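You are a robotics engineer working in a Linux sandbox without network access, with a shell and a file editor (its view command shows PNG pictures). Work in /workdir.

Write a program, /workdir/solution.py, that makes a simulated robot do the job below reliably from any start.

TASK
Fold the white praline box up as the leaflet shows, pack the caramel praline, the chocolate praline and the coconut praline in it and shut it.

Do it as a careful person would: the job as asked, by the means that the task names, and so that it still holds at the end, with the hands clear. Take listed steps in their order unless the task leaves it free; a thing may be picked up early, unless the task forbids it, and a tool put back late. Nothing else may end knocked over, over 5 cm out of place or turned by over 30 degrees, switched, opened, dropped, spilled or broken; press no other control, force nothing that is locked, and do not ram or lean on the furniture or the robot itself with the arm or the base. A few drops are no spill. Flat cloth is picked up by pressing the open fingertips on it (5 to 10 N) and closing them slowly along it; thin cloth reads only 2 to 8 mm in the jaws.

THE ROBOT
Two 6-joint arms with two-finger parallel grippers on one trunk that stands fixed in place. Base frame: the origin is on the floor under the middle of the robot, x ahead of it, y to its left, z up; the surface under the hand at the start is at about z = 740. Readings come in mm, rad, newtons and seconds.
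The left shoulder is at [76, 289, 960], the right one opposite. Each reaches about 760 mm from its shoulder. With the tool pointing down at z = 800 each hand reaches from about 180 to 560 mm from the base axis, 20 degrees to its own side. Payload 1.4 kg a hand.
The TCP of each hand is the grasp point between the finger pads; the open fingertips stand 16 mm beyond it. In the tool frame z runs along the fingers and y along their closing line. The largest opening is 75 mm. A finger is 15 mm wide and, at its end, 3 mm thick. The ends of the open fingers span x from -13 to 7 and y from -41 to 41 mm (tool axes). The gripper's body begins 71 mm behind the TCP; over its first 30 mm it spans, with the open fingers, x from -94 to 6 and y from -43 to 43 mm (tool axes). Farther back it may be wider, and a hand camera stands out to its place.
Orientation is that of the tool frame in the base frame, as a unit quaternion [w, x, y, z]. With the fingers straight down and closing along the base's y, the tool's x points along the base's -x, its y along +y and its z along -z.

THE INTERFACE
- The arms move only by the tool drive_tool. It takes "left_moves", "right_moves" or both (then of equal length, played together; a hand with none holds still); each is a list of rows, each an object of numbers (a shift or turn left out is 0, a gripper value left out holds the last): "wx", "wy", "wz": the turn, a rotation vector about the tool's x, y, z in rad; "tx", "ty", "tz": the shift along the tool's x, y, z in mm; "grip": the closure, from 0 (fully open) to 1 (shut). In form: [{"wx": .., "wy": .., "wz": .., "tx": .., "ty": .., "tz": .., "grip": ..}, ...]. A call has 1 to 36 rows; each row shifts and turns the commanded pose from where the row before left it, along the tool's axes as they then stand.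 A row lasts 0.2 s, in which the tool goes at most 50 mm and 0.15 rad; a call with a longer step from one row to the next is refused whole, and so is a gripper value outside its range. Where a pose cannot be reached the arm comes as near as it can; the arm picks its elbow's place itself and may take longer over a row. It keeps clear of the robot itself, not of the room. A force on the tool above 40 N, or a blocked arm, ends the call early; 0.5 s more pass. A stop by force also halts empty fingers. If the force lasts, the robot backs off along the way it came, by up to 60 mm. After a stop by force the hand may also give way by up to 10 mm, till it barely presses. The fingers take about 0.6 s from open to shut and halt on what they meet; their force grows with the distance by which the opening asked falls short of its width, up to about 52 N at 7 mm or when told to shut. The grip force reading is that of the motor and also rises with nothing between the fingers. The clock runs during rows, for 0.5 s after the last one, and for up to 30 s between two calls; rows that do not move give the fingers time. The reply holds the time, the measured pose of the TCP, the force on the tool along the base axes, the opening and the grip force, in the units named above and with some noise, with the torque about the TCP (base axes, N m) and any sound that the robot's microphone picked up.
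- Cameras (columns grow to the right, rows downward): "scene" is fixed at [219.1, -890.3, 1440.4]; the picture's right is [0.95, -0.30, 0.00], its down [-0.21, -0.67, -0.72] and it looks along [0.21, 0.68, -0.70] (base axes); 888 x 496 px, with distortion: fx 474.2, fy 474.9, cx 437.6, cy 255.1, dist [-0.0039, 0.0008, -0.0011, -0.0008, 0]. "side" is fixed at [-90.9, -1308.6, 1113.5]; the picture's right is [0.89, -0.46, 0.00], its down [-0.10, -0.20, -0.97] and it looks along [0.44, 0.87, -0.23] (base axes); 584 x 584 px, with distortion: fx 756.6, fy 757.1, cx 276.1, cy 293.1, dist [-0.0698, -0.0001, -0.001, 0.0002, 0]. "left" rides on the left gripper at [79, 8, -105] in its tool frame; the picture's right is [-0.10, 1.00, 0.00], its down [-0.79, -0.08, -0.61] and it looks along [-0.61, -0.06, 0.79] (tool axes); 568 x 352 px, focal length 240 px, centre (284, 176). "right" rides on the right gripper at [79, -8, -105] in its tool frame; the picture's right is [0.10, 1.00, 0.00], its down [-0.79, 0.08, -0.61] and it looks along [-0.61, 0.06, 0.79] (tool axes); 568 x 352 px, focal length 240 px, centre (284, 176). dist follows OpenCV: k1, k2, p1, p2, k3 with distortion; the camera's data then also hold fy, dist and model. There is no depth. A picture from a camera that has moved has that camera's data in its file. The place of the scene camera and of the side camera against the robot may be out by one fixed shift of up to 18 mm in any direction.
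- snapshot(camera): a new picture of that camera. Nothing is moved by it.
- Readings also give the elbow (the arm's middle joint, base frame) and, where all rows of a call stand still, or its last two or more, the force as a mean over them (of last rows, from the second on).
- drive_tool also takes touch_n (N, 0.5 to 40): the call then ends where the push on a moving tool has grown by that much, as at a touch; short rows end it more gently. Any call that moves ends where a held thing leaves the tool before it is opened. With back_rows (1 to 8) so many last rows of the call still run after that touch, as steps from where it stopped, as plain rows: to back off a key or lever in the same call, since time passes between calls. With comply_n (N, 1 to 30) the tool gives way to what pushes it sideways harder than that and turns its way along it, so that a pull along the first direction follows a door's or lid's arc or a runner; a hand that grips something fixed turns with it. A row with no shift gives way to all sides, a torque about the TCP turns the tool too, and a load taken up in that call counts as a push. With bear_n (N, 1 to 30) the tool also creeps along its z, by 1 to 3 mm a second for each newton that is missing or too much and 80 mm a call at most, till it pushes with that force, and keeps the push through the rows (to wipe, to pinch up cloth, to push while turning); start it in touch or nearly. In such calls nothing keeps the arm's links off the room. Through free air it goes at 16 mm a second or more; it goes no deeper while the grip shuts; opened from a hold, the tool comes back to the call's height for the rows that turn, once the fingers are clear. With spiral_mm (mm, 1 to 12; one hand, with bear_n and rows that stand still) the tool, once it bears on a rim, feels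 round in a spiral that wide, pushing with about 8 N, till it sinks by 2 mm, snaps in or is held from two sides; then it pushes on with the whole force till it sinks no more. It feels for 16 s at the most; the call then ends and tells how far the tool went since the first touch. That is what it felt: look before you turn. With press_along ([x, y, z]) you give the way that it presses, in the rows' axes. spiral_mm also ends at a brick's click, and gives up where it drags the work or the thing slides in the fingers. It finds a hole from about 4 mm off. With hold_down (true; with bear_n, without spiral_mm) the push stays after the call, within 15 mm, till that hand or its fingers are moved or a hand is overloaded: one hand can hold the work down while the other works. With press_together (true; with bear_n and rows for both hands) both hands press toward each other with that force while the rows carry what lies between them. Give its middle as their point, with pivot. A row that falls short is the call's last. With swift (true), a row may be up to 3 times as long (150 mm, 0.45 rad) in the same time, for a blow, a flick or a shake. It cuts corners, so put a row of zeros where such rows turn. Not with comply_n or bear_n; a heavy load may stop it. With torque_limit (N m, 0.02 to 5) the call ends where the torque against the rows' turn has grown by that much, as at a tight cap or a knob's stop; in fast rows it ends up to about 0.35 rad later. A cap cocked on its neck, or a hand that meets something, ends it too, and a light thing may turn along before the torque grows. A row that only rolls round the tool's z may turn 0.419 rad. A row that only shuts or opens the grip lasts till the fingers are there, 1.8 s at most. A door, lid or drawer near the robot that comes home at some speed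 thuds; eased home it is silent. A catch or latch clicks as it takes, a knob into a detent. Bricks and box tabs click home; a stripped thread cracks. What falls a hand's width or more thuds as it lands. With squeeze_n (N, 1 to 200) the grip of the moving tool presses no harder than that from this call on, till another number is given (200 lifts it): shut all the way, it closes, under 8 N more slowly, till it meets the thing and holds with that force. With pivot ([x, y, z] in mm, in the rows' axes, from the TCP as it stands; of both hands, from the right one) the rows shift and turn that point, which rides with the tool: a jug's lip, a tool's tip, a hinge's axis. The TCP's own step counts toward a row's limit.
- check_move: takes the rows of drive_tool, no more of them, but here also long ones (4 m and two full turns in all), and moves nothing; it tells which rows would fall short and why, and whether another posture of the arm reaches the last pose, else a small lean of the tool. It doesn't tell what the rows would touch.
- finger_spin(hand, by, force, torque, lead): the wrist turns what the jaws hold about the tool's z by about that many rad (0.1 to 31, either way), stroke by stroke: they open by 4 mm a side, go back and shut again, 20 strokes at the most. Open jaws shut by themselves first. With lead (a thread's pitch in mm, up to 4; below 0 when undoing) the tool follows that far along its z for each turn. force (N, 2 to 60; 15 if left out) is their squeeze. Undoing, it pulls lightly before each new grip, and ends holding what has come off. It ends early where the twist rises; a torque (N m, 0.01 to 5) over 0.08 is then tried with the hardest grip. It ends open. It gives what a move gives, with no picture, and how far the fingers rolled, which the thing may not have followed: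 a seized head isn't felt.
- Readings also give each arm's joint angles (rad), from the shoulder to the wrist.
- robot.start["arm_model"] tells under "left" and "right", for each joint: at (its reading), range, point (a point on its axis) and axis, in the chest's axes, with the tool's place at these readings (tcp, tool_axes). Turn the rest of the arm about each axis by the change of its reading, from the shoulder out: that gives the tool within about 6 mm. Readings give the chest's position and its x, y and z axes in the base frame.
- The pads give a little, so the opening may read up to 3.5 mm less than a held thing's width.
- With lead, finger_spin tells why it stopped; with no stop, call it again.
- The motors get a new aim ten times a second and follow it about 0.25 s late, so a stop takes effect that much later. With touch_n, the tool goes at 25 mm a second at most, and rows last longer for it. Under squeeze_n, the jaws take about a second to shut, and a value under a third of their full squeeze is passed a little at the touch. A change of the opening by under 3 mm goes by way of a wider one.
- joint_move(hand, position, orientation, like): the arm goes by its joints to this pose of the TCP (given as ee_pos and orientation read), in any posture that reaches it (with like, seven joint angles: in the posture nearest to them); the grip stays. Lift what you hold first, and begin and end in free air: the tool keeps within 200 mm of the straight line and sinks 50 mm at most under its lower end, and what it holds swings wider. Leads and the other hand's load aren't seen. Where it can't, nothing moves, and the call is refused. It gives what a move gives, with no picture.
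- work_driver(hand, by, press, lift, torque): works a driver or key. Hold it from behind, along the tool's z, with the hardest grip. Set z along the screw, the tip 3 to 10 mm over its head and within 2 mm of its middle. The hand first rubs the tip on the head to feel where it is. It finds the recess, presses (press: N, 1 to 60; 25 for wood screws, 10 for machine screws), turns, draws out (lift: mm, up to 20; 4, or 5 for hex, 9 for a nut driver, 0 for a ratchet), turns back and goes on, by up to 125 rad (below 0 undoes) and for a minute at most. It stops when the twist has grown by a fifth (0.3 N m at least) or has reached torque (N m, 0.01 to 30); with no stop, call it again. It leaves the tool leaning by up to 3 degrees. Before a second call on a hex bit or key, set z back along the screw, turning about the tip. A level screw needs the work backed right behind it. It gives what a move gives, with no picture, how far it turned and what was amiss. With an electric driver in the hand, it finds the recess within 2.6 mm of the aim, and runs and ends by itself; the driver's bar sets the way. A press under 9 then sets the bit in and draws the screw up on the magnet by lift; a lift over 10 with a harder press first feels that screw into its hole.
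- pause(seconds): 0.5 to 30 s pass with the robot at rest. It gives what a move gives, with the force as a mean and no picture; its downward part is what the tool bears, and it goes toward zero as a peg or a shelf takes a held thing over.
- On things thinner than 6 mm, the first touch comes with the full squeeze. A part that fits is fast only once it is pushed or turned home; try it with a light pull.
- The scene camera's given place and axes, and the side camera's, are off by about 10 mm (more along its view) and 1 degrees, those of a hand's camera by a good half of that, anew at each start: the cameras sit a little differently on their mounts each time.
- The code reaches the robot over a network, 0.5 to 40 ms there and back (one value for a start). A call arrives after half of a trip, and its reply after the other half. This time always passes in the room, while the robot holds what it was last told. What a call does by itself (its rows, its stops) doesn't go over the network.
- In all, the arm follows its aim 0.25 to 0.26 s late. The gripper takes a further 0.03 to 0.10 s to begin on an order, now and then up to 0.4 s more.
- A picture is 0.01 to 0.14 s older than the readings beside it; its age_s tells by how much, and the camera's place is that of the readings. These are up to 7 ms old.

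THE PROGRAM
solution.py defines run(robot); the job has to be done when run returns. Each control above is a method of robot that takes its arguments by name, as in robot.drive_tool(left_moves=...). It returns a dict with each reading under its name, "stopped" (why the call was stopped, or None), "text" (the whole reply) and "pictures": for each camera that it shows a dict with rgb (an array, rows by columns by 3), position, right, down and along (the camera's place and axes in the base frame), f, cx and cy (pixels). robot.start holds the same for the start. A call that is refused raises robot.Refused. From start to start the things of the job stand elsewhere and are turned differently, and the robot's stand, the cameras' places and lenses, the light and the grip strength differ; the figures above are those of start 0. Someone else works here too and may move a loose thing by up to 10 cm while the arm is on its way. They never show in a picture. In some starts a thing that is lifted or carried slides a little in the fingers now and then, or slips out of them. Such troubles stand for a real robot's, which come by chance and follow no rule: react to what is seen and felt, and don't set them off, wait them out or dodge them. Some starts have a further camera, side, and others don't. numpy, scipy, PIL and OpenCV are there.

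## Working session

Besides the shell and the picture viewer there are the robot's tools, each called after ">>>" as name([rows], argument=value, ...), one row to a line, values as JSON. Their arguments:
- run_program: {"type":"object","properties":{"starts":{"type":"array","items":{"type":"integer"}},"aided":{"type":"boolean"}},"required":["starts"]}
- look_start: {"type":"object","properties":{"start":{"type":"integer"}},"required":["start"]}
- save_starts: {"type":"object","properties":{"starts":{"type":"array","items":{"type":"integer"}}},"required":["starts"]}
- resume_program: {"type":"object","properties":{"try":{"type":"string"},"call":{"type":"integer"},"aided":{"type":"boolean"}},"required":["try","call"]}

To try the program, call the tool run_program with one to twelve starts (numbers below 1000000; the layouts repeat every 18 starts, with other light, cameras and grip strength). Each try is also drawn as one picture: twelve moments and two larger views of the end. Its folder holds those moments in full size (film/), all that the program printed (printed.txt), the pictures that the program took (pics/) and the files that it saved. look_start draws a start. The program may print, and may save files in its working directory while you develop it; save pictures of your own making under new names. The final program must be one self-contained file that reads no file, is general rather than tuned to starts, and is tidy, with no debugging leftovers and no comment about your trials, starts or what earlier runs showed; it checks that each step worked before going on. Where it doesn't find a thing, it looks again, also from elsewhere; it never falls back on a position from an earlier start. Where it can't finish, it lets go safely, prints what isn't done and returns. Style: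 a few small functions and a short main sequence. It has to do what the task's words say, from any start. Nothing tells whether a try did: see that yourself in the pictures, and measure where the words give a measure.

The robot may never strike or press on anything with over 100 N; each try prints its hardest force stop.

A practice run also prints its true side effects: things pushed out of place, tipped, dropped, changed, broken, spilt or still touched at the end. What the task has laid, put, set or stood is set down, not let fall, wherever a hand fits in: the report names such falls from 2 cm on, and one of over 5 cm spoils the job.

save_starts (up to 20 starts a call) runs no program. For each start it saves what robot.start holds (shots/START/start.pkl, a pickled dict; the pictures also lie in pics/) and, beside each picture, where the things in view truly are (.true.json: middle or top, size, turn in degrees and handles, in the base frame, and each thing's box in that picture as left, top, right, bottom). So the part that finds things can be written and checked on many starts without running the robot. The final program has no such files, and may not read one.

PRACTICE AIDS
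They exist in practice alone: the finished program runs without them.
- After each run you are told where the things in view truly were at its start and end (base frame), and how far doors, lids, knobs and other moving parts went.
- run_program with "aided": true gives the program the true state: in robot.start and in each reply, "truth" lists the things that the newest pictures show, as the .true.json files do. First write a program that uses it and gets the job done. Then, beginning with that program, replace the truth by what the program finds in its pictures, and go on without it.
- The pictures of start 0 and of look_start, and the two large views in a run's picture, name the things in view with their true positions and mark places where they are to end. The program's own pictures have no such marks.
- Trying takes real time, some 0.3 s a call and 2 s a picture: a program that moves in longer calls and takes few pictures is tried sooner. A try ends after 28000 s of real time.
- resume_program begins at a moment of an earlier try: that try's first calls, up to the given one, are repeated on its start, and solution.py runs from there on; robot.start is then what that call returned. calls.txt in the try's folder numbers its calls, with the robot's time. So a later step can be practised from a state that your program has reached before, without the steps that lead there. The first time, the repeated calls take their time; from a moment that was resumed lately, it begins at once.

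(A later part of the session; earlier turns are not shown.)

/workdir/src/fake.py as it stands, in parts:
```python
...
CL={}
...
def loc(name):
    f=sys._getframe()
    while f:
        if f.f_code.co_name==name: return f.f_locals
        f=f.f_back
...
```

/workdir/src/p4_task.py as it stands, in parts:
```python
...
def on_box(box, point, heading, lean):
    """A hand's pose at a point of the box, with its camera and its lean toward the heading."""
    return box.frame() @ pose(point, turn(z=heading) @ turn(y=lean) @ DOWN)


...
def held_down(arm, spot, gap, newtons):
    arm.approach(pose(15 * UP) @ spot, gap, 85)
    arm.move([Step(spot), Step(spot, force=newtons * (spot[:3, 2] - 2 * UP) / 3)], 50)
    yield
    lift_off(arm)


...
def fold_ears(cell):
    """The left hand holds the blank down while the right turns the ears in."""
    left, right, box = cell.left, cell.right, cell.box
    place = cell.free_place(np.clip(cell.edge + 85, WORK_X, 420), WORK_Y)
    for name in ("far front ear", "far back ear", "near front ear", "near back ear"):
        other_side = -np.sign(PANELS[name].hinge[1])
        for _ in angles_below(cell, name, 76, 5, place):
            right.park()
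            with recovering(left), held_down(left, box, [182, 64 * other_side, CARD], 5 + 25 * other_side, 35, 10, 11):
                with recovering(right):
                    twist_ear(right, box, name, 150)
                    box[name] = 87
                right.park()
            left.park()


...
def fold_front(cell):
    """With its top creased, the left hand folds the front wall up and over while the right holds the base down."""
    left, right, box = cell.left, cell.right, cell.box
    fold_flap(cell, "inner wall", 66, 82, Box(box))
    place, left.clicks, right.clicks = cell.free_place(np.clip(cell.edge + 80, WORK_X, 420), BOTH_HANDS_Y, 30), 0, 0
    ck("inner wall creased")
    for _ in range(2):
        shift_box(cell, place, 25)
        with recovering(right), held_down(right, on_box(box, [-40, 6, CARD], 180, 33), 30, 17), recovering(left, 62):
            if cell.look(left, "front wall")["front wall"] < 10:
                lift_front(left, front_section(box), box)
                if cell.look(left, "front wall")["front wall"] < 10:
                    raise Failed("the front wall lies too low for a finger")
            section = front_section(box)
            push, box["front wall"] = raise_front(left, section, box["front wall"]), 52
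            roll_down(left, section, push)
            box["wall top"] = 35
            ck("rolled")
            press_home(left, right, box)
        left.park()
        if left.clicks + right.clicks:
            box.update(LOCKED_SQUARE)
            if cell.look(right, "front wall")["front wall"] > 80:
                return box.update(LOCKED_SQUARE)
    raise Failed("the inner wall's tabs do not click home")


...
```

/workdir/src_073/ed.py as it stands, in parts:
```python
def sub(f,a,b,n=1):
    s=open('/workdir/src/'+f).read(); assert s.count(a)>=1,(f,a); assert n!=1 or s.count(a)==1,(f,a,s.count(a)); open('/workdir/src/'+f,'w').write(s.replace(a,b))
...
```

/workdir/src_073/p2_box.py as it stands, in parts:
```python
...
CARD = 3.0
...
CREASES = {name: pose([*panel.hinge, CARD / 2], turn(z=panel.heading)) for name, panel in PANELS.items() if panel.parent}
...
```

```bash
cd /workdir/src; cat p2_box.py p3_see.py
```

```text
# ---------------------------------------------------------------- the box

# The flat blank in the box's frame: x toward the front wall, y toward the near side.
Panel = namedtuple("Panel", "parent hinge heading width outline")
CARD = 3.0


def whole(half):
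    return half + [(x, -y) for x, y in half[::-1]]


def side_panels(side, sign):
    """The side, its ears and the lid's wing on one half of the blank."""
    panels = {
        "side": ("base", (0, 96.5), 90, 49.8, [(100, 96.5), (100, 146.3), (-96.7, 146.3), (-96.7, 96.5)]),
        "front ear": (side + " side", (100, 96.5), 0, 60,
                      [(100, 99.5), (160.4, 99.5), (160.4, 134), (141, 144.4), (100, 144.4)]),
        "back ear": (side + " side", (-96.7, 96.5), 180, 57,
                     [(-96.7, 144.4), (-133.4, 144.4), (-153.3, 134.4), (-153.3, 99.5), (-96.7, 99.5)]),
        "wing": ("lid", (-255, 91.8), 90, 42, [(-155, 91.8), (-160.5, 103.5), (-171, 115), (-184.5, 125),
                                               (-200.6, 133.8), (-319.3, 133.8), (-334.8, 91.8)])}
    return {f"{side} {name}": Panel(parent, (x, sign * y), sign * heading, width, (np.array(outline) * [1, sign])[::sign])
            for name, (parent, (x, y), heading, width, outline) in panels.items()}


PANELS = {
    "base": Panel(None, (0, 0), 0, 0, whole([(-100, -96.5), (103.2, -96.5)])),
    "front wall": Panel("base", (103.2, 0), 0, 50.2, whole([(103.2, -98), (153.4, -98)])),
    "wall top": Panel("front wall", (153.4, 0), 0, 6.6, whole([(153.4, -93.5), (160, -93.3)])),
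    "inner wall": Panel("wall top", (160, 0), 0, 47, whole(
        [(160, -93.3), (207, -90), (207, -70), (209.5, -68), (209.5, -37), (207, -35)])),
    "back wall": Panel("base", (-100, 0), 180, 50, whole([(-150, -97.5), (-100, -97.5)])),
    "lid": Panel("back wall", (-150, 0), 180, 192.5, whole([(-342.5, -91.8), (-150, -91.8)])),
    "tuck flap": Panel("lid", (-342.5, 0), 180, 41, whole([(-383.4, -75.7), (-342.5, -87)])),
    **side_panels("near", 1), **side_panels("far", -1)}
CREASES = {name: pose([*panel.hinge, CARD / 2], turn(z=panel.heading)) for name, panel in PANELS.items() if panel.parent}
LIMITS = {name: (-42, 115) if name.endswith(" ear") else (0, 135 if name == "inner wall" else 102 if "wing" in name else 97)
          for name in CREASES}
BOUNDS = {name: ConvexHull(panel.outline).equations for name, panel in PANELS.items()}


def rim_points():
    """Points along the panels' outlines and the slots: their panel, place, direction and kind of edge."""
    lines = [("base", np.array([x, y - half, CARD / 2]), np.array([x, y + half, CARD / 2]), "slot")
             for x, half in ((94.2, 18.5), (98.7, -18.5)) for y in (-53, 53)]
    for name, panel in PANELS.items():
        corners = np.c_[panel.outline, np.full(len(panel.outline), CARD / 2)]
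        creases = [inv(crease) for other, crease in CREASES.items() if name in (other, PANELS[other].parent)]
        lines += [(name, a, b, "cut" if all(abs(carry(crease, (a + b) / 2)[0]) > 1 for crease in creases) else "crease")
                  for a, b in zip(corners, np.roll(corners, -1, 0))]
    lines += [(name, b, a, "behind cut") for name, a, b, _ in lines if name.endswith(" ear") and abs(a + b)[1] > 270]
    rim = [(name, point, unit(b - a), kind) for name, a, b, kind in lines
           for point in np.linspace(a + 3 * unit(b - a), b - 3 * unit(b - a), round(norm(b - a) / 4 - 1))]
    return [np.array(column) for column in zip(*rim)]


RIM_PANEL, RIM_PLACE, RIM_WAY, RIM_KIND = rim_points()
RIM_INDEX = np.array([list(PANELS).index(name) for name in RIM_PANEL])
SLOT, CUT, BEHIND_CUT = (RIM_KIND == kind for kind in ("slot", "cut", "behind cut"))
WHOLE_RIM, FRONT_EARS = np.ones(len(RIM_INDEX), bool), np.char.endswith(RIM_PANEL, "front ear")


def hanging_from(names):
    """Marks the rim points that move with these creases."""
    moved = set(names)
    for name, panel in PANELS.items():
        if panel.parent in moved:
            moved.add(name)
    return np.isin(RIM_PANEL, list(moved))


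class Box(dict):
    """Where the box lies (x, y, heading) and the angle of each crease."""

    def frames(self):
        """For each panel, the pose that takes the flat blank's coordinates to the room."""
        frames = {"base": pose([self["x"], self["y"], TABLE + self.get("lift", 0)], turn(z=self["heading"]))}
        for name, crease in CREASES.items():
            frames[name] = frames[PANELS[name].parent] @ crease @ pose(axes=turn(y=-self[name])) @ inv(crease)
        return frames

    def frame(self, name="base"):
        return self.frames()[name]

    def hinge(self, name):
        """A crease in the room: x across it and outward, z up from the panel that carries it."""
        return self.frame(PANELS[name].parent) @ CREASES[name]

    def rim(self, eye):
        """The rim points as an eye sees them, the rim's direction, and the way across it from white to dark."""
        frames = np.array(list(self.frames().values()))[RIM_INDEX]
        points = np.einsum("nij,nj->ni", frames[:, :3, :3], RIM_PLACE) + frames[:, :3, 3]
        ways, normals = np.einsum("nij,nj->ni", frames[:, :3, :3], RIM_WAY), frames[:, :3, 2]
        faces = np.sign(dot(normals, eye - points)) * np.where(BEHIND_CUT, -CARD / 2, CARD / 2)
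        return points + faces[:, None] * normals, ways, np.cross(ways, normals)

    def depth(self, eye, points):
        """How far from the eye the rays to these points meet the card."""
        rays, nearest = unit(points - eye), np.full(len(points), np.inf)
        for name, frame in self.frames().items():
            origin, local = carry(inv(frame), eye), rays @ frame[:3, :3]
            far = (CARD / 2 - origin[2]) / (local[:, 2] + 1e-12)
            inside = (np.c_[origin[:2] + far[:, None] * local[:, :2], np.ones(len(far))] @ BOUNDS[name].T).max(1) < 1
            nearest = np.where(inside & (far > 0), np.minimum(far, nearest), nearest)
        return nearest


# ---------------------------------------------------------------- seeing

PLACE = ["x", "y", "heading"]
WORK_X, WORK_Y = 400, -200      # where the right hand reaches all round the box
BOTH_HANDS_Y = -130             # where the left hand reaches into it too
PLAN = np.stack(np.meshgrid(np.arange(0, 900, 4.0), np.arange(-900, 600, 4.0), [TABLE], indexing="ij"), -1)[:, :, 0]
FINGER_ENDS = np.array([[5.6, -38.8, -2], [5.6, 38.8, -2]])
RING = np.array([[cos(angle), sin(angle), 0] for angle in range(0, 360, 15)])
FLAWS = np.array([5, 5, 7, 0.6, 0.6, 0.6,  1.5, 2, 2, 4, 2, 3,  25, 8, 8, 0.4, 1, 0.3])     # likely sizes

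Edges = namedtuple("Edges", "index pixels normals")


def sample(image, pixels):
    pixels = np.clip(pixels, -9, 9999).astype(np.float32)
    return cv2.remap(image, pixels[..., 0], pixels[..., 1], cv2.INTER_LINEAR)


def stuff(colours):
    """Which colours are of card, of wood and of the dark robot."""
    red, brown = colours[..., 0], colours[..., 2] < 0.7 * colours[..., 0]
    dark = (red < 0.2) | (~brown & (red < 0.36))
    return ~brown & ~dark, brown & ~dark, dark


class View:
    """A hand camera's picture, balanced so that card is white."""

    def __init__(self, picture, joints, camera):
        rgb, self.joints, self.camera = picture["rgb"], joints, camera
        self.image = np.float32(rgb / np.median(rgb[rgb[..., 2] >= np.percentile(rgb[..., 2], 88)], 0))
        self.wood = cv2.erode(np.float32(stuff(self.image)[1]), np.ones((9, 9)))
        self.focal, self.centre = picture["f"], np.array([picture["cx"], picture["cy"]]) - 0.5

    def pixels(self, points):
        local = carry(inv(self.camera), points)
        return self.centre + self.focal * local[..., :2] / np.maximum(local[..., 2:], 1)

    def colours(self, points):
        return sample(self.image, self.pixels(points))

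    def expected(self, box, among):
        """The box's edges that should show: its outline, its slots, and cut edges that face the camera."""
        eye, index = self.camera[:3, 3], np.flatnonzero(among & ~(FRONT_EARS & (box["wall top"] > 80)))
        points, ways, outs = (column[index] for column in box.rim(eye))
        across = unit(np.cross(ways, points - eye))
        across *= np.sign(dot(across, outs))[:, None]
        pixels = self.pixels(points)
        normals = unit(self.pixels(points + ways) - pixels)[:, ::-1] * [1, -1]
        normals *= np.sign(dot(normals, self.pixels(points + across) - pixels))[:, None]
        behind, facing = BEHIND_CUT[index], dot(outs, unit(eye - points))
        outline = np.isinf(box.depth(eye, points + np.where(behind, -4, 4)[:, None] * across))
        shown = np.where(behind, ~outline & (facing < -0.6), outline | SLOT[index] | CUT[index] & (facing > 0.4))
        shown &= (box.depth(eye, points) > norm(points - eye, axis=1) - 4) & (behind | (dot(across, outs) > 0.06))
        shown &= (abs(pixels - self.centre) < self.centre - 6).all(1)
        return Edges(index[shown], pixels[shown], normals[shown])

    def match(self, box, among, reach):
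        """The edges found within reach pixels of the expected ones, how far off, and how many were sought."""
        index, pixels, normals = self.expected(box, among)
        steps = np.arange(-reach - 5, reach + 5.1, 0.5)
        colours = sample(self.image, np.vstack([pixels[:, None] + steps[:, None] * normals[:, None],
                                                np.zeros((1, len(steps), 2))]))[:-1]
        (card, _, dark), blue = stuff(colours), colours[..., 2]
        drop, hidden = -np.gradient(blue, axis=1), np.roll(dark, -10, 1) & np.roll(dark, -7, 1)
        real = np.roll(card, 4, 1) & (~hidden | (reach < 6)) & (np.roll(blue, -3, 1) < 0.82 * np.roll(blue, 3, 1))
        real &= (drop >= np.roll(drop, 1, 1)) & (drop >= np.roll(drop, -1, 1)) & (abs(steps) <= reach)
        near = (real * drop / (1 + 2 * (steps / reach) ** 2)).argmax(1)[:, None] + np.arange(-2, 3)
        weights = np.maximum(np.take_along_axis(drop, near, 1), 1e-4) ** 2
        off, found = dot(weights, steps[near]) / weights.sum(1), real.any(1)
        sought = found | ~(hidden | np.roll(dark, 4, 1))[:, len(steps) // 2]
        return Edges(index[found], (pixels + off[:, None] * normals)[found], normals[found]), off[found], sought.sum()

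    def support(self, box, among, reach=2.5):
        """How many rim points the picture bears out, less a charge for those it does not and those on bare table."""
        _, off, sought = self.match(box, among, reach)
        astray = sample(self.wood, self.pixels(box.rim(self.camera[:3, 3])[0][None]))[0, among].sum()
        return np.sum(1 / (1 + (off / (0.6 * reach)) ** 2)) - 0.35 * sought - astray

    def misfit(self, points, edges):
        return dot(self.pixels(points[edges.index]) - edges.pixels, edges.normals)

    def fit(self, box, keys, among, reaches):
        """The box with these of its values fitted to the picture's edges. Angles only change a little."""
        def errors(change):
            points = Box(box, **dict(zip(keys, before + change))).rim(self.camera[:3, 3])[0]
            return np.r_[self.misfit(points, edges), np.repeat(change / 100, 100)]

        first = np.array([box[key] for key in keys])
        leeway = np.array([200 if key in PLACE else 4 if key == "lift" else 8 for key in keys])
        limits = np.clip([first - leeway, first + leeway], *np.transpose([LIMITS.get(key, (-9999, 9999)) for key in keys]))
        for reach in reaches:
            edges, before = self.match(box, among, reach)[0], np.clip([box[key] for key in keys], *limits)
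            change = least_squares(errors, 0 * before, bounds=limits - before + [[-0.5], [0.5]],
                                   loss="cauchy", f_scale=reach / 4, ftol=1e-3, x_scale=reach).x
            box = Box(box, **dict(zip(keys, np.clip(before + change, *limits))))
        return box

    def guesses(self, box, distance, swing):
        """The box itself, then the places within a distance and a swing of it where its silhouette fits best."""
        yield box
        card, wood, _ = np.float32(stuff(self.colours(PLAN)))
        shape = np.float32(np.isfinite(box.depth(self.camera[:3, 3], PLAN.reshape(-1, 3)))).reshape(card.shape)
        middle, angles, scores = (np.array([box["y"], box["x"]]) - PLAN[0, 0, 1::-1]) / 4, np.arange(-swing, swing + 1, 3.0), []
        for angle in angles:
            move = cv2.getRotationMatrix2D(tuple(middle), angle, 1)
            move[:, 2] += 110 - middle
            inside = cv2.warpAffine(shape, move, (221, 221))
            around = cv2.dilate(inside, np.ones((13, 13))) - inside
            scores.append(sum(cv2.filter2D(image, -1, weights, borderType=cv2.BORDER_CONSTANT)
                              for image, weights in ((card, 0.3 * inside - 0.5 * around), (wood, around - inside))))
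        scores = np.where(norm(PLAN[..., :2] - [box["x"], box["y"]], axis=2) < distance, scores, -np.inf)
        for _ in range(12):
            turned, *spot = np.unravel_index(scores.argmax(), scores.shape)
            x, y, _ = PLAN[tuple(spot)]
            yield Box(box, x=x, y=y, heading=box["heading"] + angles[turned])
            scores[max(turned - 4, 0):turned + 5, norm(PLAN[..., :2] - [x, y], axis=2) < 50] = -np.inf

    def share(self, box, among):
        """The share of the expected edges that the picture shows."""
        _, off, sought = self.match(box, among, 2)
        return len(off) / max(sought, 60)

    def track(self, box, names):
        """The box as it lies now, with the named creases measured anew, or None."""
        steady, places = ~hanging_from(names), []
        for guess in self.guesses(box, 150, 30):
            places.append(self.fit(guess, PLACE, steady, (18, 12, 8, 4, 3)))
            if self.share(places[-1], steady) > 0.7:
                break
        place = max(places, key=lambda place: self.support(place, steady))
        places = [place] if lies_at(place, box, 3) or self.share(place, steady) > 0.85 else [place, box]
        fit = max((fit for place in places for fit in self.foldings(place, names)), key=lambda fit: self.support(fit, WHOLE_RIM))
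        if self.share(fit, WHOLE_RIM) > 0.6 and len(self.match(fit, ~steady, 2)[1]) >= 8 * len(names):
            return Box(box, **{key: fit[key] for key in (*PLACE, *names)})

    def foldings(self, box, names):
        """The box with those angles of the named creases that are likeliest in the picture, each fitted as a whole."""
        moving, step = hanging_from(names), 3 * len(names)
        loose = PLACE + ["lift"] + [name for name in CREASES if name in names or abs(box[name]) > 5]
        ranges = [range(*LIMITS[name], step) for name in names]
        scanned = sorted((Box(box, lift=0, **dict(zip(names, angles))) for angles in product(*ranges)),
                         key=lambda box: -self.support(box, moving, step + 2))
        for _ in range(2 + len(names) if names else 1):
            yield self.fit(self.fit(scanned[0], names, moving, (step + 3,)) if names else scanned[0], loose, WHOLE_RIM, (6, 3, 2))
            scanned = [box for box in scanned if any(abs(box[name] - scanned[0][name]) > 15 for name in names)]

    def blank_edges(self, blank):
        """Finds the flat blank from a camera whose place is in doubt: where it seems to lie and its edges, or None."""
        def errors(change):
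            self.camera = before @ pose(change[:3], turn(*change[3:] / 5))
            return np.r_[self.misfit(points, edges), change * reach / 100]

        given = self.camera
        for guess in list(self.guesses(blank, 320, 60))[1:6]:
            points = guess.rim(given[:3, 3])[0]
            for reach in (30, 20, 14, 10, 6, 3, 2):
                before, edges = self.camera, self.match(guess, WHOLE_RIM, reach)[0]
                errors(least_squares(errors, np.zeros(6), loss="cauchy", f_scale=reach / 5).x)
            share, self.camera = self.share(guess, WHOLE_RIM), given
            if share > 0.75 and len(edges.index) > 150:
                return guess, edges

    def roundness(self, centres):
        """How much of a praline's rim shows round each of these points."""
        sight, best = (centres - self.camera[:3, 3])[:, None], 0
        rim = centres[:, None] + 5 * np.tanh(-4 * dot(RING, sight) / sight[..., 2])[..., None] * UP
        logs = cv2.GaussianBlur(np.log(self.image + 0.1), None, 1)
        for radius in (24.5, 27.5):
            pixels = self.pixels(rim + radius * RING)
            u, v = np.moveaxis(unit(self.pixels(rim + radius * RING + np.roll(RING, 6, 0)) - pixels)[..., None], -2, 0)
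            right, down = (sample(cv2.Sobel(logs, -1, *way) / 8, pixels) for way in ((1, 0), (0, 1)))
            across, along = norm(right * v - down * u, axis=-1), norm(right * u + down * v, axis=-1)
            best = np.maximum(best, (across - 1.5 * along) / (across + 0.02))
        return best.mean(1)

    def almonds(self, centres):
        """How much darker three almonds are than the praline's top between them."""
        shade = np.log(self.colours(centres[:, None] + 14 * RING + 9 * UP)[..., 1] + 0.1).reshape(-1, 3, 8)
        middle = np.log(self.colours(centres[:, None] + 3 * RING[::8] + 9 * UP)[..., 1] + 0.1).min(1, keepdims=True)
        return np.clip((np.minimum(np.roll(shade.min(1), 4, 1), middle) - shade.max(1)).max(1), 0, 0.35)

    def pralines(self):
        """The middles of the pralines in view, by name."""
        centres, found = PLAN[40:, 120:].reshape(-1, 3)[::2] + 17 * UP, {}
        scores = self.roundness(centres) + self.almonds(centres)
        for _ in range(8):
            near = centres[scores.argmax()] + np.mgrid[-5:6, -5:6, :1].reshape(3, -1).T
            fine = self.roundness(near) + self.almonds(near)
            centre = near[fine > fine.max() - 0.08].mean(0)
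            scores[norm(centres - centre, axis=1) < 45] = 0
            red, _, blue = np.median(self.colours(centre + 9 * UP + RING * [[[4]], [[20]]]), (0, 1))
            name = "chocolate" if self.almonds(near).max() < 0.18 else "coconut" if blue > 0.68 * red else "caramel"
            on_wood = stuff(self.colours(centre - 8 * UP + 39 * RING[None]))[1].mean() > 0.75
            if fine.max() > 0.76:
                found.setdefault(name, centre - 9 * UP * on_wood)
        return found


def finger_ends(views):
    """The pixels of the open fingertips, which stay dark in every view."""
    brightest = cv2.resize(np.max([view.image[100:205, :, 2] for view in views], 0), None, fx=4, fy=4)
    dark, ends = brightest < np.percentile(brightest[:, 640:1640], [3, 60]).mean(), []
    columns, middle = np.flatnonzero(dark[-40:].all(0)), dark.shape[1] // 2
    for inner in (columns[columns < middle].max(initial=99), columns[columns > middle].min(initial=2000)):
        labels = cv2.connectedComponents(np.uint8(dark[:, inner - 64:inner + 64]))[1]
        ends.append((np.argwhere(labels == labels[-1].max())[:200].mean(0)[::-1] + [inner - 64, 400]) / 4 - 0.375)
    return np.array(ends)


class SeeingArm(Arm):
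    """An arm and its camera. Views of the flat blank show how both differ from their given model."""

    def __init__(self, robot, name):
        super().__init__(robot, name)
        picture = robot.start["pictures"][name]
        axes = rotation(rotvec(np.transpose([picture[axis] for axis in ("right", "down", "along")])))
        self.given_mount = self.mount = inv(self.command) @ pose(picture["position"], axes)
        self.flaws = np.zeros(18)

    def view(self):
        self.wait(0.5)
        joints = self.joints() - self.slack
        return View(self.robot.snapshot(camera=self.name)["pictures"][self.name], joints, self.true_pose(joints) @ self.mount)

    def stand(self, x, y, height, facing=0, tilt=(0, 0)):
        ahead = np.degrees(np.arctan2(y - self.points[0, 1], x - self.points[0, 0]))
        facing = np.clip(facing, ahead - 110, ahead + 110)
        return self.leaning(pose([x, y, TABLE + height], turn(*tilt) @ turn(z=facing + 180) @ DOWN))

    def view_from(self, *stand):
        self.travel(self.stand(*stand), 75)
        return self.view()

    def view_over(self, camera, facing):
        return self.view_from(camera[0] + 79 * cos(facing), camera[1] + 79 * sin(facing), min(camera[2] - TABLE - 121, 295), facing)

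    def park(self):
        self.travel(self.stand(330, 330 if self.name == "left" else -450, 200))

    def assume(self, flaws):
        """Takes on these errors of the camera's mount, of the joints' readings and of the arm's base."""
        self.flaws, shoulder = flaws, pose(self.points[0])
        mount, offsets, base = (flaws * FLAWS).reshape(3, 6)
        self.mount, self.offsets = self.given_mount @ pose(mount[:3], turn(*mount[3:])), np.radians(offsets)
        self.base = shoulder @ pose(base[:3], turn(*base[3:])) @ inv(shoulder)

    def adjust(self, blank, keys, views, sightings):
        """Fits the arm's flaws and these values of the blank to the seen edges and fingertips."""
        def errors(values):
            self.assume(values[:18])
            blank.update(zip(keys, before + values[18:] * 200))
            for view in views:
                view.camera = self.true_pose(view.joints) @ self.mount
            tips = views[0].pixels(carry(views[0].camera @ inv(self.mount), FINGER_ENDS))
            return np.concatenate([view.misfit(blank.rim(view.camera[:3, 3])[0], edges) for view, edges in sightings]
                                  + [np.repeat(tips - ends, 100), np.repeat(values / 3, 100)])

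        ends, before = finger_ends(views), np.array([blank[key] for key in keys])
        errors(least_squares(errors, np.r_[self.flaws, 0 * before], loss="soft_l1", max_nfev=12, ftol=1e-3).x)

    def calibrate(self, blank, known, views):
        """Gives the blank's place if all views agree on it, or else None."""
        found = [(view, *sighting) for view in views[:4] if (sighting := view.blank_edges(blank))]
        if not found:
            return None
        blank, keys = (Box(blank), [name for name in CREASES if blank[name] > 5]) if known else (found[0][1], PLACE)
        self.adjust(blank, keys, views, [(view, edges) for view, _, edges in found])
        for reach in (16, 8, 4):
            self.adjust(blank, keys, views, [(view, view.match(blank, WHOLE_RIM, reach)[0]) for view in views])
        matches = [view.match(blank, WHOLE_RIM, 3) for view in views]
        if all(len(off) > 0.7 * sought - 15 for _, off, sought in matches):
            return blank
        self.assume(np.zeros(18))


# x, y, height, the way the camera faces and the hand's tilt; the left hand's x and y count from the box
RIGHT_STANDS = [(330, -230, 270, 0), (370, -20, 230, 90), (380, -340, 280, 90), (380, -200, 250, -90),
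                (470, -350, 110, -90, (0, -30)), (310, -150, 120, -90), (380, -450, 130, 0, (-15, -20)),
                (380, -60, 130, 0, (20, 0)), (470, -260, 120, 90), (320, -300, 120, 90, (0, 25))]
LEFT_STANDS = [(-20, 190, 230, -90), (-60, 170, 220, 0), (-20, 260, 200, -45), (0, 180, 110, -90, (-25, 0)),
               (-70, 170, 110, 0, (0, -15)), (-40, 180, 130, 35, (0, -15)), (-50, 400, 220, 0, (-10, 0))]
PRALINE_STANDS = [(390, 190, 260, 0), (290, 190, 240, 0), (490, 190, 220, 0, (0, -18)), (450, 60, 230, 70), (420, 330, 230, -70)]
ASIDE = [(0, 0, 0), (-15, 15, 20), (15, -15, 40), (0, 0, 70), (-20, -20, -30), (20, 20, 60)]


def viewpoint(box, names, aside):
    """Where the camera sees the box and the named creases well, and which way it faces there."""
    name = names[-1] if names else "front wall"
    low = box[name] < 55
    out = sin(PANELS[name].heading) * (150 if low else -80 if "wing" in name else -20)
    *place, facing = next(point for kind, point in {
        "side": (30, out, 330, 0), "wing": (-165, out, 330, -180), "front ear": (40, 0, 330, 0), "back ear": (-40, 0, 330, -180),
        "inner wall": (185, 115, 330, -90) if low else (40, 0, 330, 0), "front wall": (40, 115, 330, -90),
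        "tuck flap": (-400, 115, 330, -90), "lid": (-110, 170, 400, -90)}.items() if kind in name)
    return carry(box.frame(), np.add(place, aside)), box["heading"] + facing


def lies_at(box, goal, within):
    return np.hypot(box["x"] - goal["x"], box["y"] - goal["y"]) < within and abs(box["heading"] - goal["heading"]) < within / 3.5


class Cell:
    """The two arms and what they have seen of the table, the box and the pralines."""

    def __init__(self, robot):
        self.left, self.right = SeeingArm(robot, "left"), SeeingArm(robot, "right")
        self.left.other, self.right.other = self.right, self.left
        self.box, self.edge, self.room, self.pralines = None, None, None, {}

    def calibrate(self, arm, stands):
        """Looks at the flat blank from all the stands; again, a little aside, if the views disagree."""
        for aside in (0, 20, -20):
            views = [arm.view_from(x, y + aside, *rest) for x, y, *rest in stands]
            unseen = Box(dict.fromkeys(CREASES, 0.0), x=WORK_X, y=WORK_Y, heading=90)
            if blank := arm.calibrate(self.box or unseen, bool(self.box), views):
                self.box = blank
                return views
        raise Failed(f"the {arm.name} camera does not find the flat blank")

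    def survey(self):
        """Finds the blank, the table's near edge, and for each spot the room to the next other thing."""
        self.left.park()
        colours = np.array([view.colours(PLAN) for view in self.calibrate(self.right, RIGHT_STANDS)[:4]])
        colours = np.ma.median(np.ma.array(colours, mask=np.stack([stuff(colours)[2]] * 3, -1)), 0)
        blank = np.isfinite(self.box.depth(1e5 * UP, PLAN.reshape(-1, 3))).reshape(PLAN.shape[:2])
        colours[cv2.dilate(np.uint8(blank), np.ones((7, 7))) > 0] = np.ma.masked
        x, y = PLAN[:, 0, 0], PLAN[0, :, 1]
        grey = (colours[..., 2] > 0.66 * colours[..., 0])[:, abs(y - WORK_Y) < 550].mean(1).filled(0) > 0.75
        self.edge = x[grey & (x < self.box["x"])].max(initial=150)
        taken = np.float32((colours[..., 2].filled(0) > 0.55) & (x[:, None] > self.edge + 12))
        taken = (cv2.medianBlur(taken, 3) > 0) & (cv2.blur(taken, (25, 25)) > 0.1)
        self.room = 4 * cv2.distanceTransform(np.uint8(~taken), cv2.DIST_L2, 5)

    def free_place(self, x, y, nearer=10):
        """The box set square, as close to (x, y) as the other things leave room; it may come so much nearer."""
        def cost(box):
            room = sample(self.room, (box.rim(1e5 * UP)[0][None, :, 1::-1] - PLAN[0, 0, 1::-1]) / 4).min()
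            return np.hypot(box["x"] - x, box["y"] - y) + 8 * max(28 - room, 0)

        return min((Box(self.box, x=x + dx, y=other, heading=90)
                    for dx in range(-nearer, 6, 5) for other in range(WORK_Y - 60, y + 41, 5)), key=cost)

    def look(self, arm, *names):
        """Measures the box's place and the named creases anew. A surprise counts once a second view bears it out."""
        if arm.aim[2, 3] < TABLE + 70:
            arm.withdraw(85)
        beliefs = [self.box]
        for aside in ASIDE:
            if box := arm.view_over(*viewpoint(beliefs[-1], names, aside)).track(beliefs[-1], names):
                if any(lies_at(box, other, 30) and all(abs(box[name] - other[name]) < 14 for name in names) for other in beliefs):
                    self.box.update(box)
                    return self.box
                beliefs.append(box)
        raise Failed(f"the {' and '.join(names) or 'box'} cannot be made out")

    def find(self, name):
        """The middle of a praline: looks where it was last seen, then over the left of the table and into the box."""
        last = [(self.pralines[name][0] - 20, self.pralines[name][1], 170)] if name in self.pralines else []
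        for x, y, *rest in last + PRALINE_STANDS + [(self.box["x"] - 25, self.box["y"] + 40, 230)]:
            seen = self.left.view_from(min(x, 520), y, *rest).pralines()
            self.pralines.update(seen)
            if name in seen:
                return seen[name]
        raise Failed(f"the {name} praline is not to be seen")
```

```bash
cd /workdir/src; cat dev.py main.py mk.py fakes.sh fake.py o.py ed.py seg.sh
```

```text
# ---------------------------------------------------------------- DEV
import pickle, base64, sys, traceback, time
STATE=None
SHORT={'near side':'NS','far side':'FS','near front ear':'NF','far front ear':'FF','near back ear':'NB','far back ear':'FB','front wall':'FW','wall top':'WT','inner wall':'IW','back wall':'BW','lid':'LID','near wing':'NW','far wing':'FG','tuck flap':'TF'}
def tname(n): return n.replace('white praline box ','').replace('right','near').replace('left','far').replace('lid wing','wing').replace('lid flap','tuck flap')
OUT=[]; LOG=[]; TRUE={}; THINGS={}; CK={}; CELL=[]; OLD=[v+'0' for v in SHORT.values()]
def say(*a): OUT.append(' '.join(map(str,a)))
def f3(v): return ','.join(str(round(float(x))) for x in v)
def changes():
    now=['%.0f,%.0f'%(TRUE.get('x',0),TRUE.get('y',0)),'h%.0f'%TRUE.get('heading',0),'t%.0f'%TRUE.get('tilt',0)]+[f"{v}{round(TRUE[k])}" for k,v in SHORT.items() if k in TRUE]+[n[:3]+f3(THINGS[n+' praline']['centre'])+'t%.0f'%THINGS[n+' praline'].get('tilt',0) for n in('coconut','chocolate','caramel') if n+' praline' in THINGS]+[n[-7:]+f3(np.array(t['centre'][:2])/3) for n,t in THINGS.items() if 'leafl' in n or 'board' in n]
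    s=' '.join(x for x in now if x not in OLD); OLD[:]=now; return s
def note(r):
    for t in r.get('truth',[]):
        n=tname(t['name']); THINGS[n]=t
        if n in SHORT: TRUE[n]=t['now']
        if n=='white praline box':
            h=(t['yaw']-90)%360; TRUE.update(x=t['centre'][0]-1.5*cos(h),y=t['centre'][1]-1.5*sin(h),heading=h,tilt=t['tilt'])
class Spy:
    def __init__(s,robot): s.r=robot; s.start=robot.start; s.Refused=robot.Refused; s.n=0
    def __getattr__(s,name):
        def call(**k):
            st=[f for f in traceback.extract_stack() if f.name not in('call','drive','move','run','main','<module>','<lambda>') and 'solution' in f.filename]
            tag='/'.join(f.name[:9] for f in st[-2:] if f.name not in('travel',) or 1)
            s.n+=1
            try: r=getattr(s.r,name)(**k)
            except s.r.Refused as e: say(s.n,tag,'REFUSED',str(e)[:200]); raise
            note(r); e=dict(n=s.n,name=name,tag=tag,r={a:b for a,b in r.items() if a not in('text','truth')},true=dict(TRUE),fresh=[tname(t['name']) for t in r.get('truth',[])]); LOG.append(e)
            h=k.get('hand') or ('left' if 'left_moves' in k else 'right' if 'right_moves' in k else None)
            ex=[l for l in r.get('text','').split('\n') if l and not l.startswith(('left_','right_','chest','clock','left joints','right joints','stops so'))] if name!='snapshot' else []
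            if h and CELL:
                a=getattr(CELL[0],h); a.reply=r; B=turn(z=90); now=a.now(); e['cmd']=a.command; e['h']=h
                say(s.n,tag,h[0],*(('e',f3(B.T@(now[:3,3]-a.aim[:3,3])),'F',f3(B.T@r[h+'_force'])) if name=='drive_tool' else ()),'g%.0f'%a.opening()+('/%.0f'%r[h+'_gripper_force'] if a.squeeze else ''),'|',changes(),*ex)
            else:
                c=changes()
                if c or ex: say(s.n,name[:5],k.get('seconds',''),'|',c,*ex)
            return r
        return call
def dump(cell): return pickle.dumps(dict(arms={h:{k:v for k,v in getattr(cell,h).__dict__.items() if k not in('robot','reply','other')} for h in('left','right')},box=dict(cell.box or {}),cell={k:(np.uint8(np.clip(v,0,255)) if k=='room' and v is not None else v) for k,v in cell.__dict__.items() if k not in('left','right','box')},TRUE=TRUE,THINGS=THINGS,n=cell.left.robot.n))
def ck(name=''):
    c=CELL[0]; n=c.left.robot.n; CK[n]=dump(c); say('== ck',n,name,'t=%.0f'%max(c.left.reply['clock'],c.right.reply['clock']),'cpu %.0f'%time.process_time())
_track,_cal,_pral,_free=View.track,SeeingArm.calibrate,View.pralines,Cell.free_place
def track(v,box,names):
    t=time.process_time(); b=_track(v,box,names); LOG[-1].update(prior=dict(box),names=names,camera=v.camera,fit=b and dict(b))
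    say(LOG[-1]['n'],'LOOK',*([f"{SHORT[n]}{b[n]:.0f}"+(f"({TRUE.get(n,0):.0f}{'' if n in LOG[-1]['fresh'] else '?'})" if TRUE else '') for n in names]+['at',f3([b[k]-TRUE.get(k,0) for k in PLACE]),'sh%.2f'%v.share(b,WHOLE_RIM)] if b else [names,'NONE']),'%.0fs'%(time.process_time()-t)); return b
def calibrate(a,blank,known,views):
    b=_cal(a,blank,known,views); say('CAL',a.name,bool(b),np.round(a.flaws*FLAWS,1).tolist(),b and [round(float(v.share(b,WHOLE_RIM)),2) for v in views]); return b
def pralines(v):
    p=_pral(v); LOG[-1].update(camera=v.camera); say(LOG[-1]['n'],'PRAL',*[n[:3]+' '+f3(c) for n,c in p.items()]); return p
def free_place(c,*a):
    b=_free(c,*a); say('FREE',f3(a),'edge',c.edge,'->',f3([b['x'],b['y']])); return b
View.track,SeeingArm.calibrate,View.pralines,Cell.free_place=track,calibrate,pralines,free_place
_look=Cell.look; GAUGE=[]
def look(c,arm,*names):
    try: _look(c,arm,*names); bad=False
    except Failed:
        if not TRUE: raise
        bad=True
    if TRUE:
        off=np.array([c.box[k]-TRUE[k] for k in PLACE]); g=np.median(GAUGE or [off],0); GAUGE.append(off)
        if bad or abs(off-g).max()>8 or abs(sum(c.box[n]-TRUE[n] for n in names))>10:
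            say('PRINT RESCUE',bad,f3(off-g)); c.box.update({k:TRUE[k]+o for k,o in zip(PLACE,g)},**{n:np.clip(TRUE[n],*LIMITS[n]) for n in CREASES if n in TRUE})
    return c.box
Cell.look=look
_prise=prise; MISS=[0]
def prise(*a):
    assert MISS[0]<5
    b=sum(TRUE.get(n,0) for n in CREASES); MISS[0]+=1; _prise(*a)
    if sum(TRUE.get(n,0) for n in CREASES)>b+2 or not TRUE: MISS[0]=0
_bend=bend_flap
def bend_flap(a,s,radius,roll): say('BEND',round(radius),round(roll)); _bend(a,s,radius,roll)
def print(*a): say('PRINT',*a)
def run(robot):
    spy=Spy(robot)
    try:
        if STATE:
            S=pickle.loads(base64.b64decode(STATE)); cell=Cell.__new__(Cell); cell.box=Box(S['box']); cell.__dict__.update(S['cell']); cell.room=np.float32(cell.room); TRUE.update(S['TRUE']); THINGS.update(S['THINGS']); spy.n=S['n']
            first=robot.start if 'clock' in robot.start else spy.pause(seconds=0.5)
            for h in('left','right'):
                a=SeeingArm.__new__(SeeingArm); a.__dict__.update(S['arms'][h],robot=spy,reply=first); setattr(cell,h,a)
            cell.left.other,cell.right.other=cell.right,cell.left
        else: cell=Cell(spy)
        note(robot.start); changes(); LOG.append(dict(n=spy.n,name='start',tag='',r=robot.start,true=dict(TRUE))); CELL.append(cell); main(cell)
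    except Exception: say('EXC',traceback.format_exc().split('\n')[-2],[f"{f.name}:{f.lineno}" for f in traceback.extract_tb(sys.exc_info()[2])])
    finally:
        if CELL: ck('end')
        pickle.dump(LOG,open('log.pkl','wb')); pickle.dump(CK,open('ck.pkl','wb')); open('out.txt','w').write('\n'.join(OUT)+'\n')
def main(cell):
    fails=0
    for k,(n,f) in enumerate(STEPS.items()):
        try:
            if FIRST<=k<=LAST: f(cell); ck(f'stage {k} done')
        except Failed as e:
            fails+=1
            if k<4 or fails>1 or not TRUE: raise
            say('EXC',e,[f"{f.name}:{f.lineno}" for f in traceback.extract_tb(sys.exc_info()[2])])
            for a in(cell.left,cell.right): let_go(a); a.park()
    if LAST>6: cell.right.park(); cell.right.wait(5); cell.left.robot.snapshot(camera='scene')
#!/usr/bin/env python3
import sys,pickle,base64,os,glob
os.chdir('/workdir/src')
def rundir(k):
    ds=sorted(glob.glob('/workdir/runs/*'),key=lambda d:(int(os.path.basename(d).split('_')[0]),d))
    return [d for d in ds if d.endswith(k)][0] if '_' in k else ds[int(k)] if int(k)<0 else [d for d in ds if int(os.path.basename(d).split('_')[0])==int(k)][0]
def source(): return ''.join(open(f).read() for f in('p1_arm.py','p2_box.py',os.environ.get('V',open('vis.txt').read().strip()),'p4_task.py','dev.py','main.py'))
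if __name__=='__main__':
    src=source()+'\nFIRST,LAST=%s,%s\n'%(os.environ.get('A',0),os.environ.get('B',99))
    if len(sys.argv)>2: src+='\nSTATE=%r\n'%base64.b64encode(pickle.load(open(rundir(sys.argv[1])+'/ck.pkl','rb'))[int(sys.argv[2])])
    open('../solution.py','w').write(src)
#!/bin/bash
cd /workdir/src
export OMP_NUM_THREADS=1
(python3 fake.py; python3 fake.py 330 483 -75 78 170 700 0 741 232) > /tmp/f1 2>&1 &
(python3 fake.py 280 493 -252 64 -5 670 -15 605 60; python3 fake.py 150 288 -202 106 60 525 30 480 120) > /tmp/f2 2>&1; wait; cat /tmp/f1 /tmp/f2 | cut -c1-${W:-460}
# dry run: perfect arm, scripted truth
import traceback,sys,pickle,os,numpy as np
G={}; exec(compile(open('/workdir/solution.py').read(),'solution.py','exec'),G); globals().update({k:G[k] for k in('pose','rotation','Arm','FINGERTIP','Rotation')})
st=pickle.load(open('/workdir/shots/13/start.pkl','rb'))
from scipy.spatial.distance import cdist
def grid(x,y,z): return [[a,b,c] for a in np.linspace(*x) for b in np.linspace(*y) for c in np.linspace(*z)]
HAND=np.array(grid((-94,6,8),(-47,47,7),(-87,-120,3))+[[-44+36*np.cos(t),36*np.sin(t),z] for t in np.arange(0,6.28,.52) for z in range(-130,-281,-20)]+grid((58,102,4),(-28,28,4),(-103,-150,4))+grid((-45,6,4),(-40,40,5),(-45,-45,1))+grid((-68,6,5),(-42,42,5),(-66,-66,1))+grid((0,0,1),(-25,25,3),(0,0,1)))
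def clear(a,T):
    if np.linalg.norm(T[:3,3]-a.other.aim[:3,3])>400: return
    D=cdist(G['carry'](T,HAND),G['carry'](a.other.aim,HAND)); i,j=np.unravel_index(D.argmin(),D.shape)
    k='/'.join([f.name[:9] for f in traceback.extract_stack() if 'solution' in f.filename and f.name!='move'][3:][-3:])
    if D.min()<CL.get(k,[45])[0]: CL[k]=(round(D.min()),k,a.name[0],G['f3'](HAND[i]),G['f3'](HAND[j]))
_order,_travel=Arm.order,Arm.travel
def order(a,q,*k): clear(a,a.base@a.chain(q)[0]); return _order(a,q,*k)
def travel(a,goal,*k):
    for q in np.linspace(a.joints(),a.solve(goal)[0],12): clear(a,a.base@a.chain(q)[0])
    _travel(a,goal,*k)
Arm.order,Arm.travel=order,travel
CL={}
class Fake:
    Refused=RuntimeError
    def __init__(s):
        s.start=st; s.r=dict(st,text='',stopped=None); s.r.pop('pictures'); s.A={h:Arm(s,h) for h in('left','right')}; s.t=0
        if G['STATE']:
            S=pickle.loads(G['base64'].b64decode(G['STATE']))
            for h,a in s.A.items(): s.set(h,S['arms'][h]['command'])
            s.start=dict(s.r)
    def set(s,h,C):
        a=s.A[h]; a.command=C; q,m=a.solve(C,np.array(s.r[h+'_joint angles'])[G['JOINTS']])
        if m<0: q,m=a.solve(C)
        if m<0: G['say']('CMD out of reach',h,C[:3,3].round(),np.degrees(q).round())
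        else: s.r[h+'_joint angles']=list(np.insert(q,2,0))
    def drive_tool(s,**k):
        import traceback; fn=[f.name for f in traceback.extract_stack()]
        for h,a in s.A.items():
            for r in k.get(h+'_moves',[]):
                t=[r.get(a,0) for a in('tx','ty','tz')]; w=[r.get(a,0) for a in('wx','wy','wz')]; assert np.linalg.norm(t)<=50 and np.linalg.norm(w)<=.15
                s.set(h,a.command@np.linalg.inv(FINGERTIP)@pose(t,rotation(w))@FINGERTIP); s.r['clock']+=.2
                if 'grip' in r: s.r[h+'_opening']=max(75*(1-r['grip']),48 if 'prise' in fn or 'transfer' in fn else 10 if 'press_home' in fn or 'roll_down' in fn else 3)
        s.r['clock']+=.5; script(); return dict(s.r,text='click click' if 'press_home' in fn and loc('press_home').get('squeeze')==12 else '')
    def joint_move(s,hand,position,orientation,like):
        s.r[hand+'_joint angles']=like; s.set(hand,pose(position,Rotation.from_quat(np.roll(orientation,-1)).as_matrix())@FINGERTIP); s.r['clock']+=2.5; return dict(s.r)
    def pause(s,seconds): s.r['clock']+=seconds; return dict(s.r)
    def snapshot(s,camera): return dict(pictures=st['pictures'])
# args: edge, x, y, heading, board's near y, leaflet x, left base shift, praline x y
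EDGE,X,Y,H,BY,LX,SH,PX,PY=[float(a) for a in sys.argv[1:]]+[250,430,-100,70,150,700,0,420,250][len(sys.argv)-1:]
W=G['Box'](dict.fromkeys(G['CREASES'],0.),x=X,y=Y,heading=H); PR={n:np.array([PX-80*k,PY,757]) for k,n in enumerate(G['SPOTS'])}
if G['STATE']: W.update(pickle.loads(G['base64'].b64decode(G['STATE']))['box'])
def loc(name):
    f=sys._getframe()
    while f:
        if f.f_code.co_name==name: return f.f_locals
        f=f.f_back
def script():
    for n in('shift_box',):
        if loc(n) and not loc('look') and 'held' in loc(n): W[loc(n)['side']]=max(W[loc(n)['side']],52); W.update({k:loc(n)['goal'][k] for k in G['PLACE']})
    n=(loc('fold_flap') or {}).get('name','inner wall')
    if loc('prise'): W[n]=loc('prise')['angle']+16
    if loc('bend_flap'): W[n]=0.6*(90+loc('bend_flap')['roll'])-2
    if loc('press_over'): W[n]=93
    if loc('twist_ear'): W[loc('twist_ear')['name']]=87
    if loc('lift_front'): W.update({'front wall':15})
    if loc('press_home'): W.update({'front wall':90,'wall top':90,'inner wall':90})
    if loc('transfer') and 'speed' in loc('transfer'): PR[loc('transfer')['name']]=loc('transfer')['target']
    if loc('lift_lid'): W.update({'back wall':26,'lid':5})
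    if loc('tuck_in'): W.update({'back wall':90,'lid':90})
def cal(a,*k):
    if a.name=='left': a.base=pose([SH,0,0])
    return G['Box'](W)
def survey(c):
    c.left.park(); c.calibrate(c.right,G['RIGHT_STANDS']); P=G['PLAN']; c.edge=EDGE; c.room=np.float32(np.maximum(np.minimum(BY-P[...,1],LX-P[...,0]),0))
G['STEPS']['find the blank']=survey; G['View'].share=lambda *a:1; G['View'].track=lambda v,b,n:G['Box'](W); G['SeeingArm'].calibrate=cal; G['View'].pralines=lambda v:dict(PR)
import tempfile; os.chdir(tempfile.mkdtemp(prefix='fake')); G['pickle']=type('P',(),dict(dump=lambda *a:0,dumps=lambda *a:0,loads=pickle.loads)); G['run'](Fake()); os.system('grep -E "BEND|CMD|EXC|PRINT|ck.*end" out.txt | uniq | cut -c1-200 | head -12 | tr "\\n" ";"')
print('clearance',[v for v in CL.values() if v[0]<60])
#!/usr/bin/env python3
# o.py [n runs] [from ck name]
import sys,glob,re,os
ds=sorted(glob.glob('/workdir/runs/*'),key=lambda d:(int(os.path.basename(d).split('_')[0]),d))[-int(sys.argv[1]) if len(sys.argv)>1 else -4:]
for d in ds:
    L=open(d+'/out.txt').read().split('\n'); out=[]
    if len(sys.argv)>2:
        i=[k for k,l in enumerate(L) if l.startswith('== ck') and sys.argv[2] in l]; L=L[i[0]:] if i else L
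    for l in L:
        if ' LOOK ' in l:
            l=re.sub(r' at [-0-9,]+| \ds$| sh(0\.[89].|1\.00)| LOOK','',l)
            l=re.sub(r'(-?\d+)\((-?\d+)\)',lambda m:m[1] if abs(int(m[1])-int(m[2]))<4 else m[0],l); out.append(l.replace(' ',':',1))
        elif l.startswith('== ck'): out.append('['+re.sub(r'== ck | cpu \d+| done','',l)+']')
        elif l.startswith('CAL'): out+=[] if 'True' in l else [l[:16]]
        elif l.startswith('FREE'): out.append('>'+l.split('-> ')[1])
        elif l.startswith('BEND'): out.append('B'+l.split()[2])
        elif re.search('PRAL|PRINT|EXC',l): out.append('<'+re.sub(r"PRINT Trying again: |; the commanded.*|\(the readings.*|<run_path>.|'run:\d+', 'main:\d+', |stopped in | \((left|right) hand\)",'',l)+'>')
    print(os.path.basename(d),*out)
os.system('date')
def sub(f,a,b,n=1):
    s=open('/workdir/src/'+f).read(); assert s.count(a)>=1,(f,a); assert n!=1 or s.count(a)==1,(f,a,s.count(a)); open('/workdir/src/'+f,'w').write(s.replace(a,b))
def cut(f,a,b,new):
    s=open('/workdir/src/'+f).read(); i=s.index(a); j=s.index(b,i+1); open('/workdir/src/'+f,'w').write(s[:i]+new+s[j:])
#!/bin/bash
# seg.sh run from to
awk -v a=$2 -v b=$3 '$1+0>=a && $1+0<=b' /workdir/runs/*$1/out.txt | sed -E '/transfer/!s/ (coc|cho|car)[-0-9,]+t[0-9]+//g; s/^([0-9]+) [a-z_]+\//\1 /' | grep -v -E 'travel [lr] g[0-9]* \| *$|^[0-9]+ (pause|snaps) [0-9.]* \| *$'
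```

```bash
cd /workdir/src; export OMP_NUM_THREADS=1; python3 - <<'E'
from ed import *
sub('p4_task.py','held_down(left, box, [182, 64 * other_side, CARD], 5 + 25 * other_side, 35, 10, 11)','held_down(left, on_box(box, [182, 64 * other_side, CARD], 5 + 25 * other_side, 35), 10, 11)')
sub('p4_task.py','for _ in range(2):\n        shift_box','for _ in range(4):\n        shift_box')
sub('p2_box.py','''(0, 135 if name == "inner wall" else 102 if "wing" in name else 97)
          for name in CREASES}''','''(0, 102 if "wing" in name else 97) for name in CREASES}''')
E
./mk.py; W=1200 ./fakes.sh
```

```text
BEND 11 48;BEND 12 48;BEND 10 48;EXC Failed: the inner wall's tabs do not click home ['run:1370', 'main:1379', 'fold_front:1113'];== ck 480 end t=813 cpu 8;clearance [(5, 'twist_ear', 'r', '102,9,-103', '-94,31,-87'), (39, 'twist_ear/withdraw', 'r', '102,28,-103', '-94,-16,-87'), (32, 'press_hom/held_down/approach', 'r', '6,-47,-87', '-94,-47,-87'), (32, 'held_down/approach/travel', 'r', '6,-42,-66', '-94,-31,-87'), (26, 'press_hom/held_down', 'r', '102,-28,-103', '-94,31,-120'), (26, 'press_hom', 'l', '-94,31,-120', '102,-28,-103'), (26, 'press_hom/held_down/lift_off', 'r', '102,-28,-103', '-94,31,-120'), (31, 'held_down/lift_off/withdraw', 'r', '6,-40,-45', '-94,-31,-87')]
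BEND 11 48;BEND 10 39;BEND 10 48;EXC Failed: the inner wall's tabs do not click home ['run:1370', 'main:1379', 'fold_front:1113'];== ck 521 end t=871 cpu 12;clearance [(5, 'twist_ear', 'r', '102,9,-103', '-94,31,-87'), (39, 'twist_ear/withdraw', 'r', '102,28,-103', '-94,-16,-87'), (32, 'press_hom/held_down/approach', 'r', '6,-47,-87', '-94,-47,-87'), (32, 'held_down/approach/travel', 'r', '6,-42,-66', '-94,-31,-87'), (26, 'press_hom/held_down', 'r', '102,-28,-103', '-94,31,-120'), (26, 'press_hom', 'l', '-94,31,-120', '102,-28,-103'), (26, 'press_hom/held_down/lift_off', 'r', '102,-28,-103', '-94,31,-120'), (31, 'held_down/lift_off/withdraw', 'r', '6,-40,-45', '-94,-31,-87')]
BEND 11 48;BEND 12 48;EXC Failed: the inner wall's tabs do not click home ['run:1370', 'main:1379', 'fold_front:1113'];== ck 480 end t=811 cpu 10;clearance [(5, 'twist_ear', 'r', '102,9,-103', '-94,31,-87'), (39, 'twist_ear/withdraw', 'r', '102,28,-103', '-94,-16,-87'), (31, 'press_hom/held_down/approach', 'r', '6,-42,-66', '-94,-31,-87'), (32, 'held_down/approach/travel', 'r', '6,-42,-66', '-94,-31,-87'), (26, 'press_hom/held_down', 'r', '102,-28,-103', '-94,31,-120'), (26, 'press_hom', 'l', '-94,31,-120', '102,-28,-103'), (26, 'press_hom/held_down/lift_off', 'r', '102,-28,-103', '-94,31,-120'), (31, 'held_down/lift_off/withdraw', 'r', '6,-40,-45', '-94,-31,-87')]
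BEND 10 48;BEND 19 48;BEND 10 48;EXC Failed: the inner wall's tabs do not click home ['run:1370', 'main:1379', 'fold_front:1113'];== ck 495 end t=829 cpu 8;clearance [(5, 'twist_ear', 'r', '102,9,-103', '-94,31,-87'), (39, 'twist_ear/withdraw', 'r', '102,28,-103', '-94,-16,-87'), (32, 'press_hom/held_down/approach', 'r', '6,-47,-87', '-94,-47,-87'), (32, 'held_down/approach/travel', 'r', '6,-42,-66', '-94,-31,-87'), (26, 'press_hom/held_down', 'r', '102,-28,-103', '-94,31,-120'), (26, 'press_hom', 'l', '-94,31,-120', '102,-28,-103'), (26, 'press_hom/held_down/lift_off', 'r', '102,-28,-103', '-94,31,-120'), (31, 'held_down/lift_off/withdraw', 'r', '6,-40,-45', '-94,-31,-87')]
```

```bash
cd /workdir/src; export OMP_NUM_THREADS=1; python3 - <<'E'
from ed import *
sub('fake.py',"get('squeeze')==12","get('squeeze')==10")
sub('fake.py',"    if D.min()<CL.get(k","    k+=(loc('twist_ear') or {}).get('name','')\n    if D.min()<CL.get(k")
E
B=2 ./mk.py; python3 fake.py | cut -c1-1200
```

```text
BEND 11 48;BEND 12 48;== ck 248 end t=394 cpu 5;clearance [(5, 'twist_earfar front ear', 'r', '102,9,-103', '-94,31,-87'), (39, 'twist_ear/withdrawfar front ear', 'r', '102,28,-103', '-94,-16,-87'), (29, 'twist_earnear front ear', 'r', '-94,-47,-87', '-94,-47,-87'), (43, 'twist_ear/withdrawnear front ear', 'r', '-68,42,-66', '-94,-47,-87')]
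```

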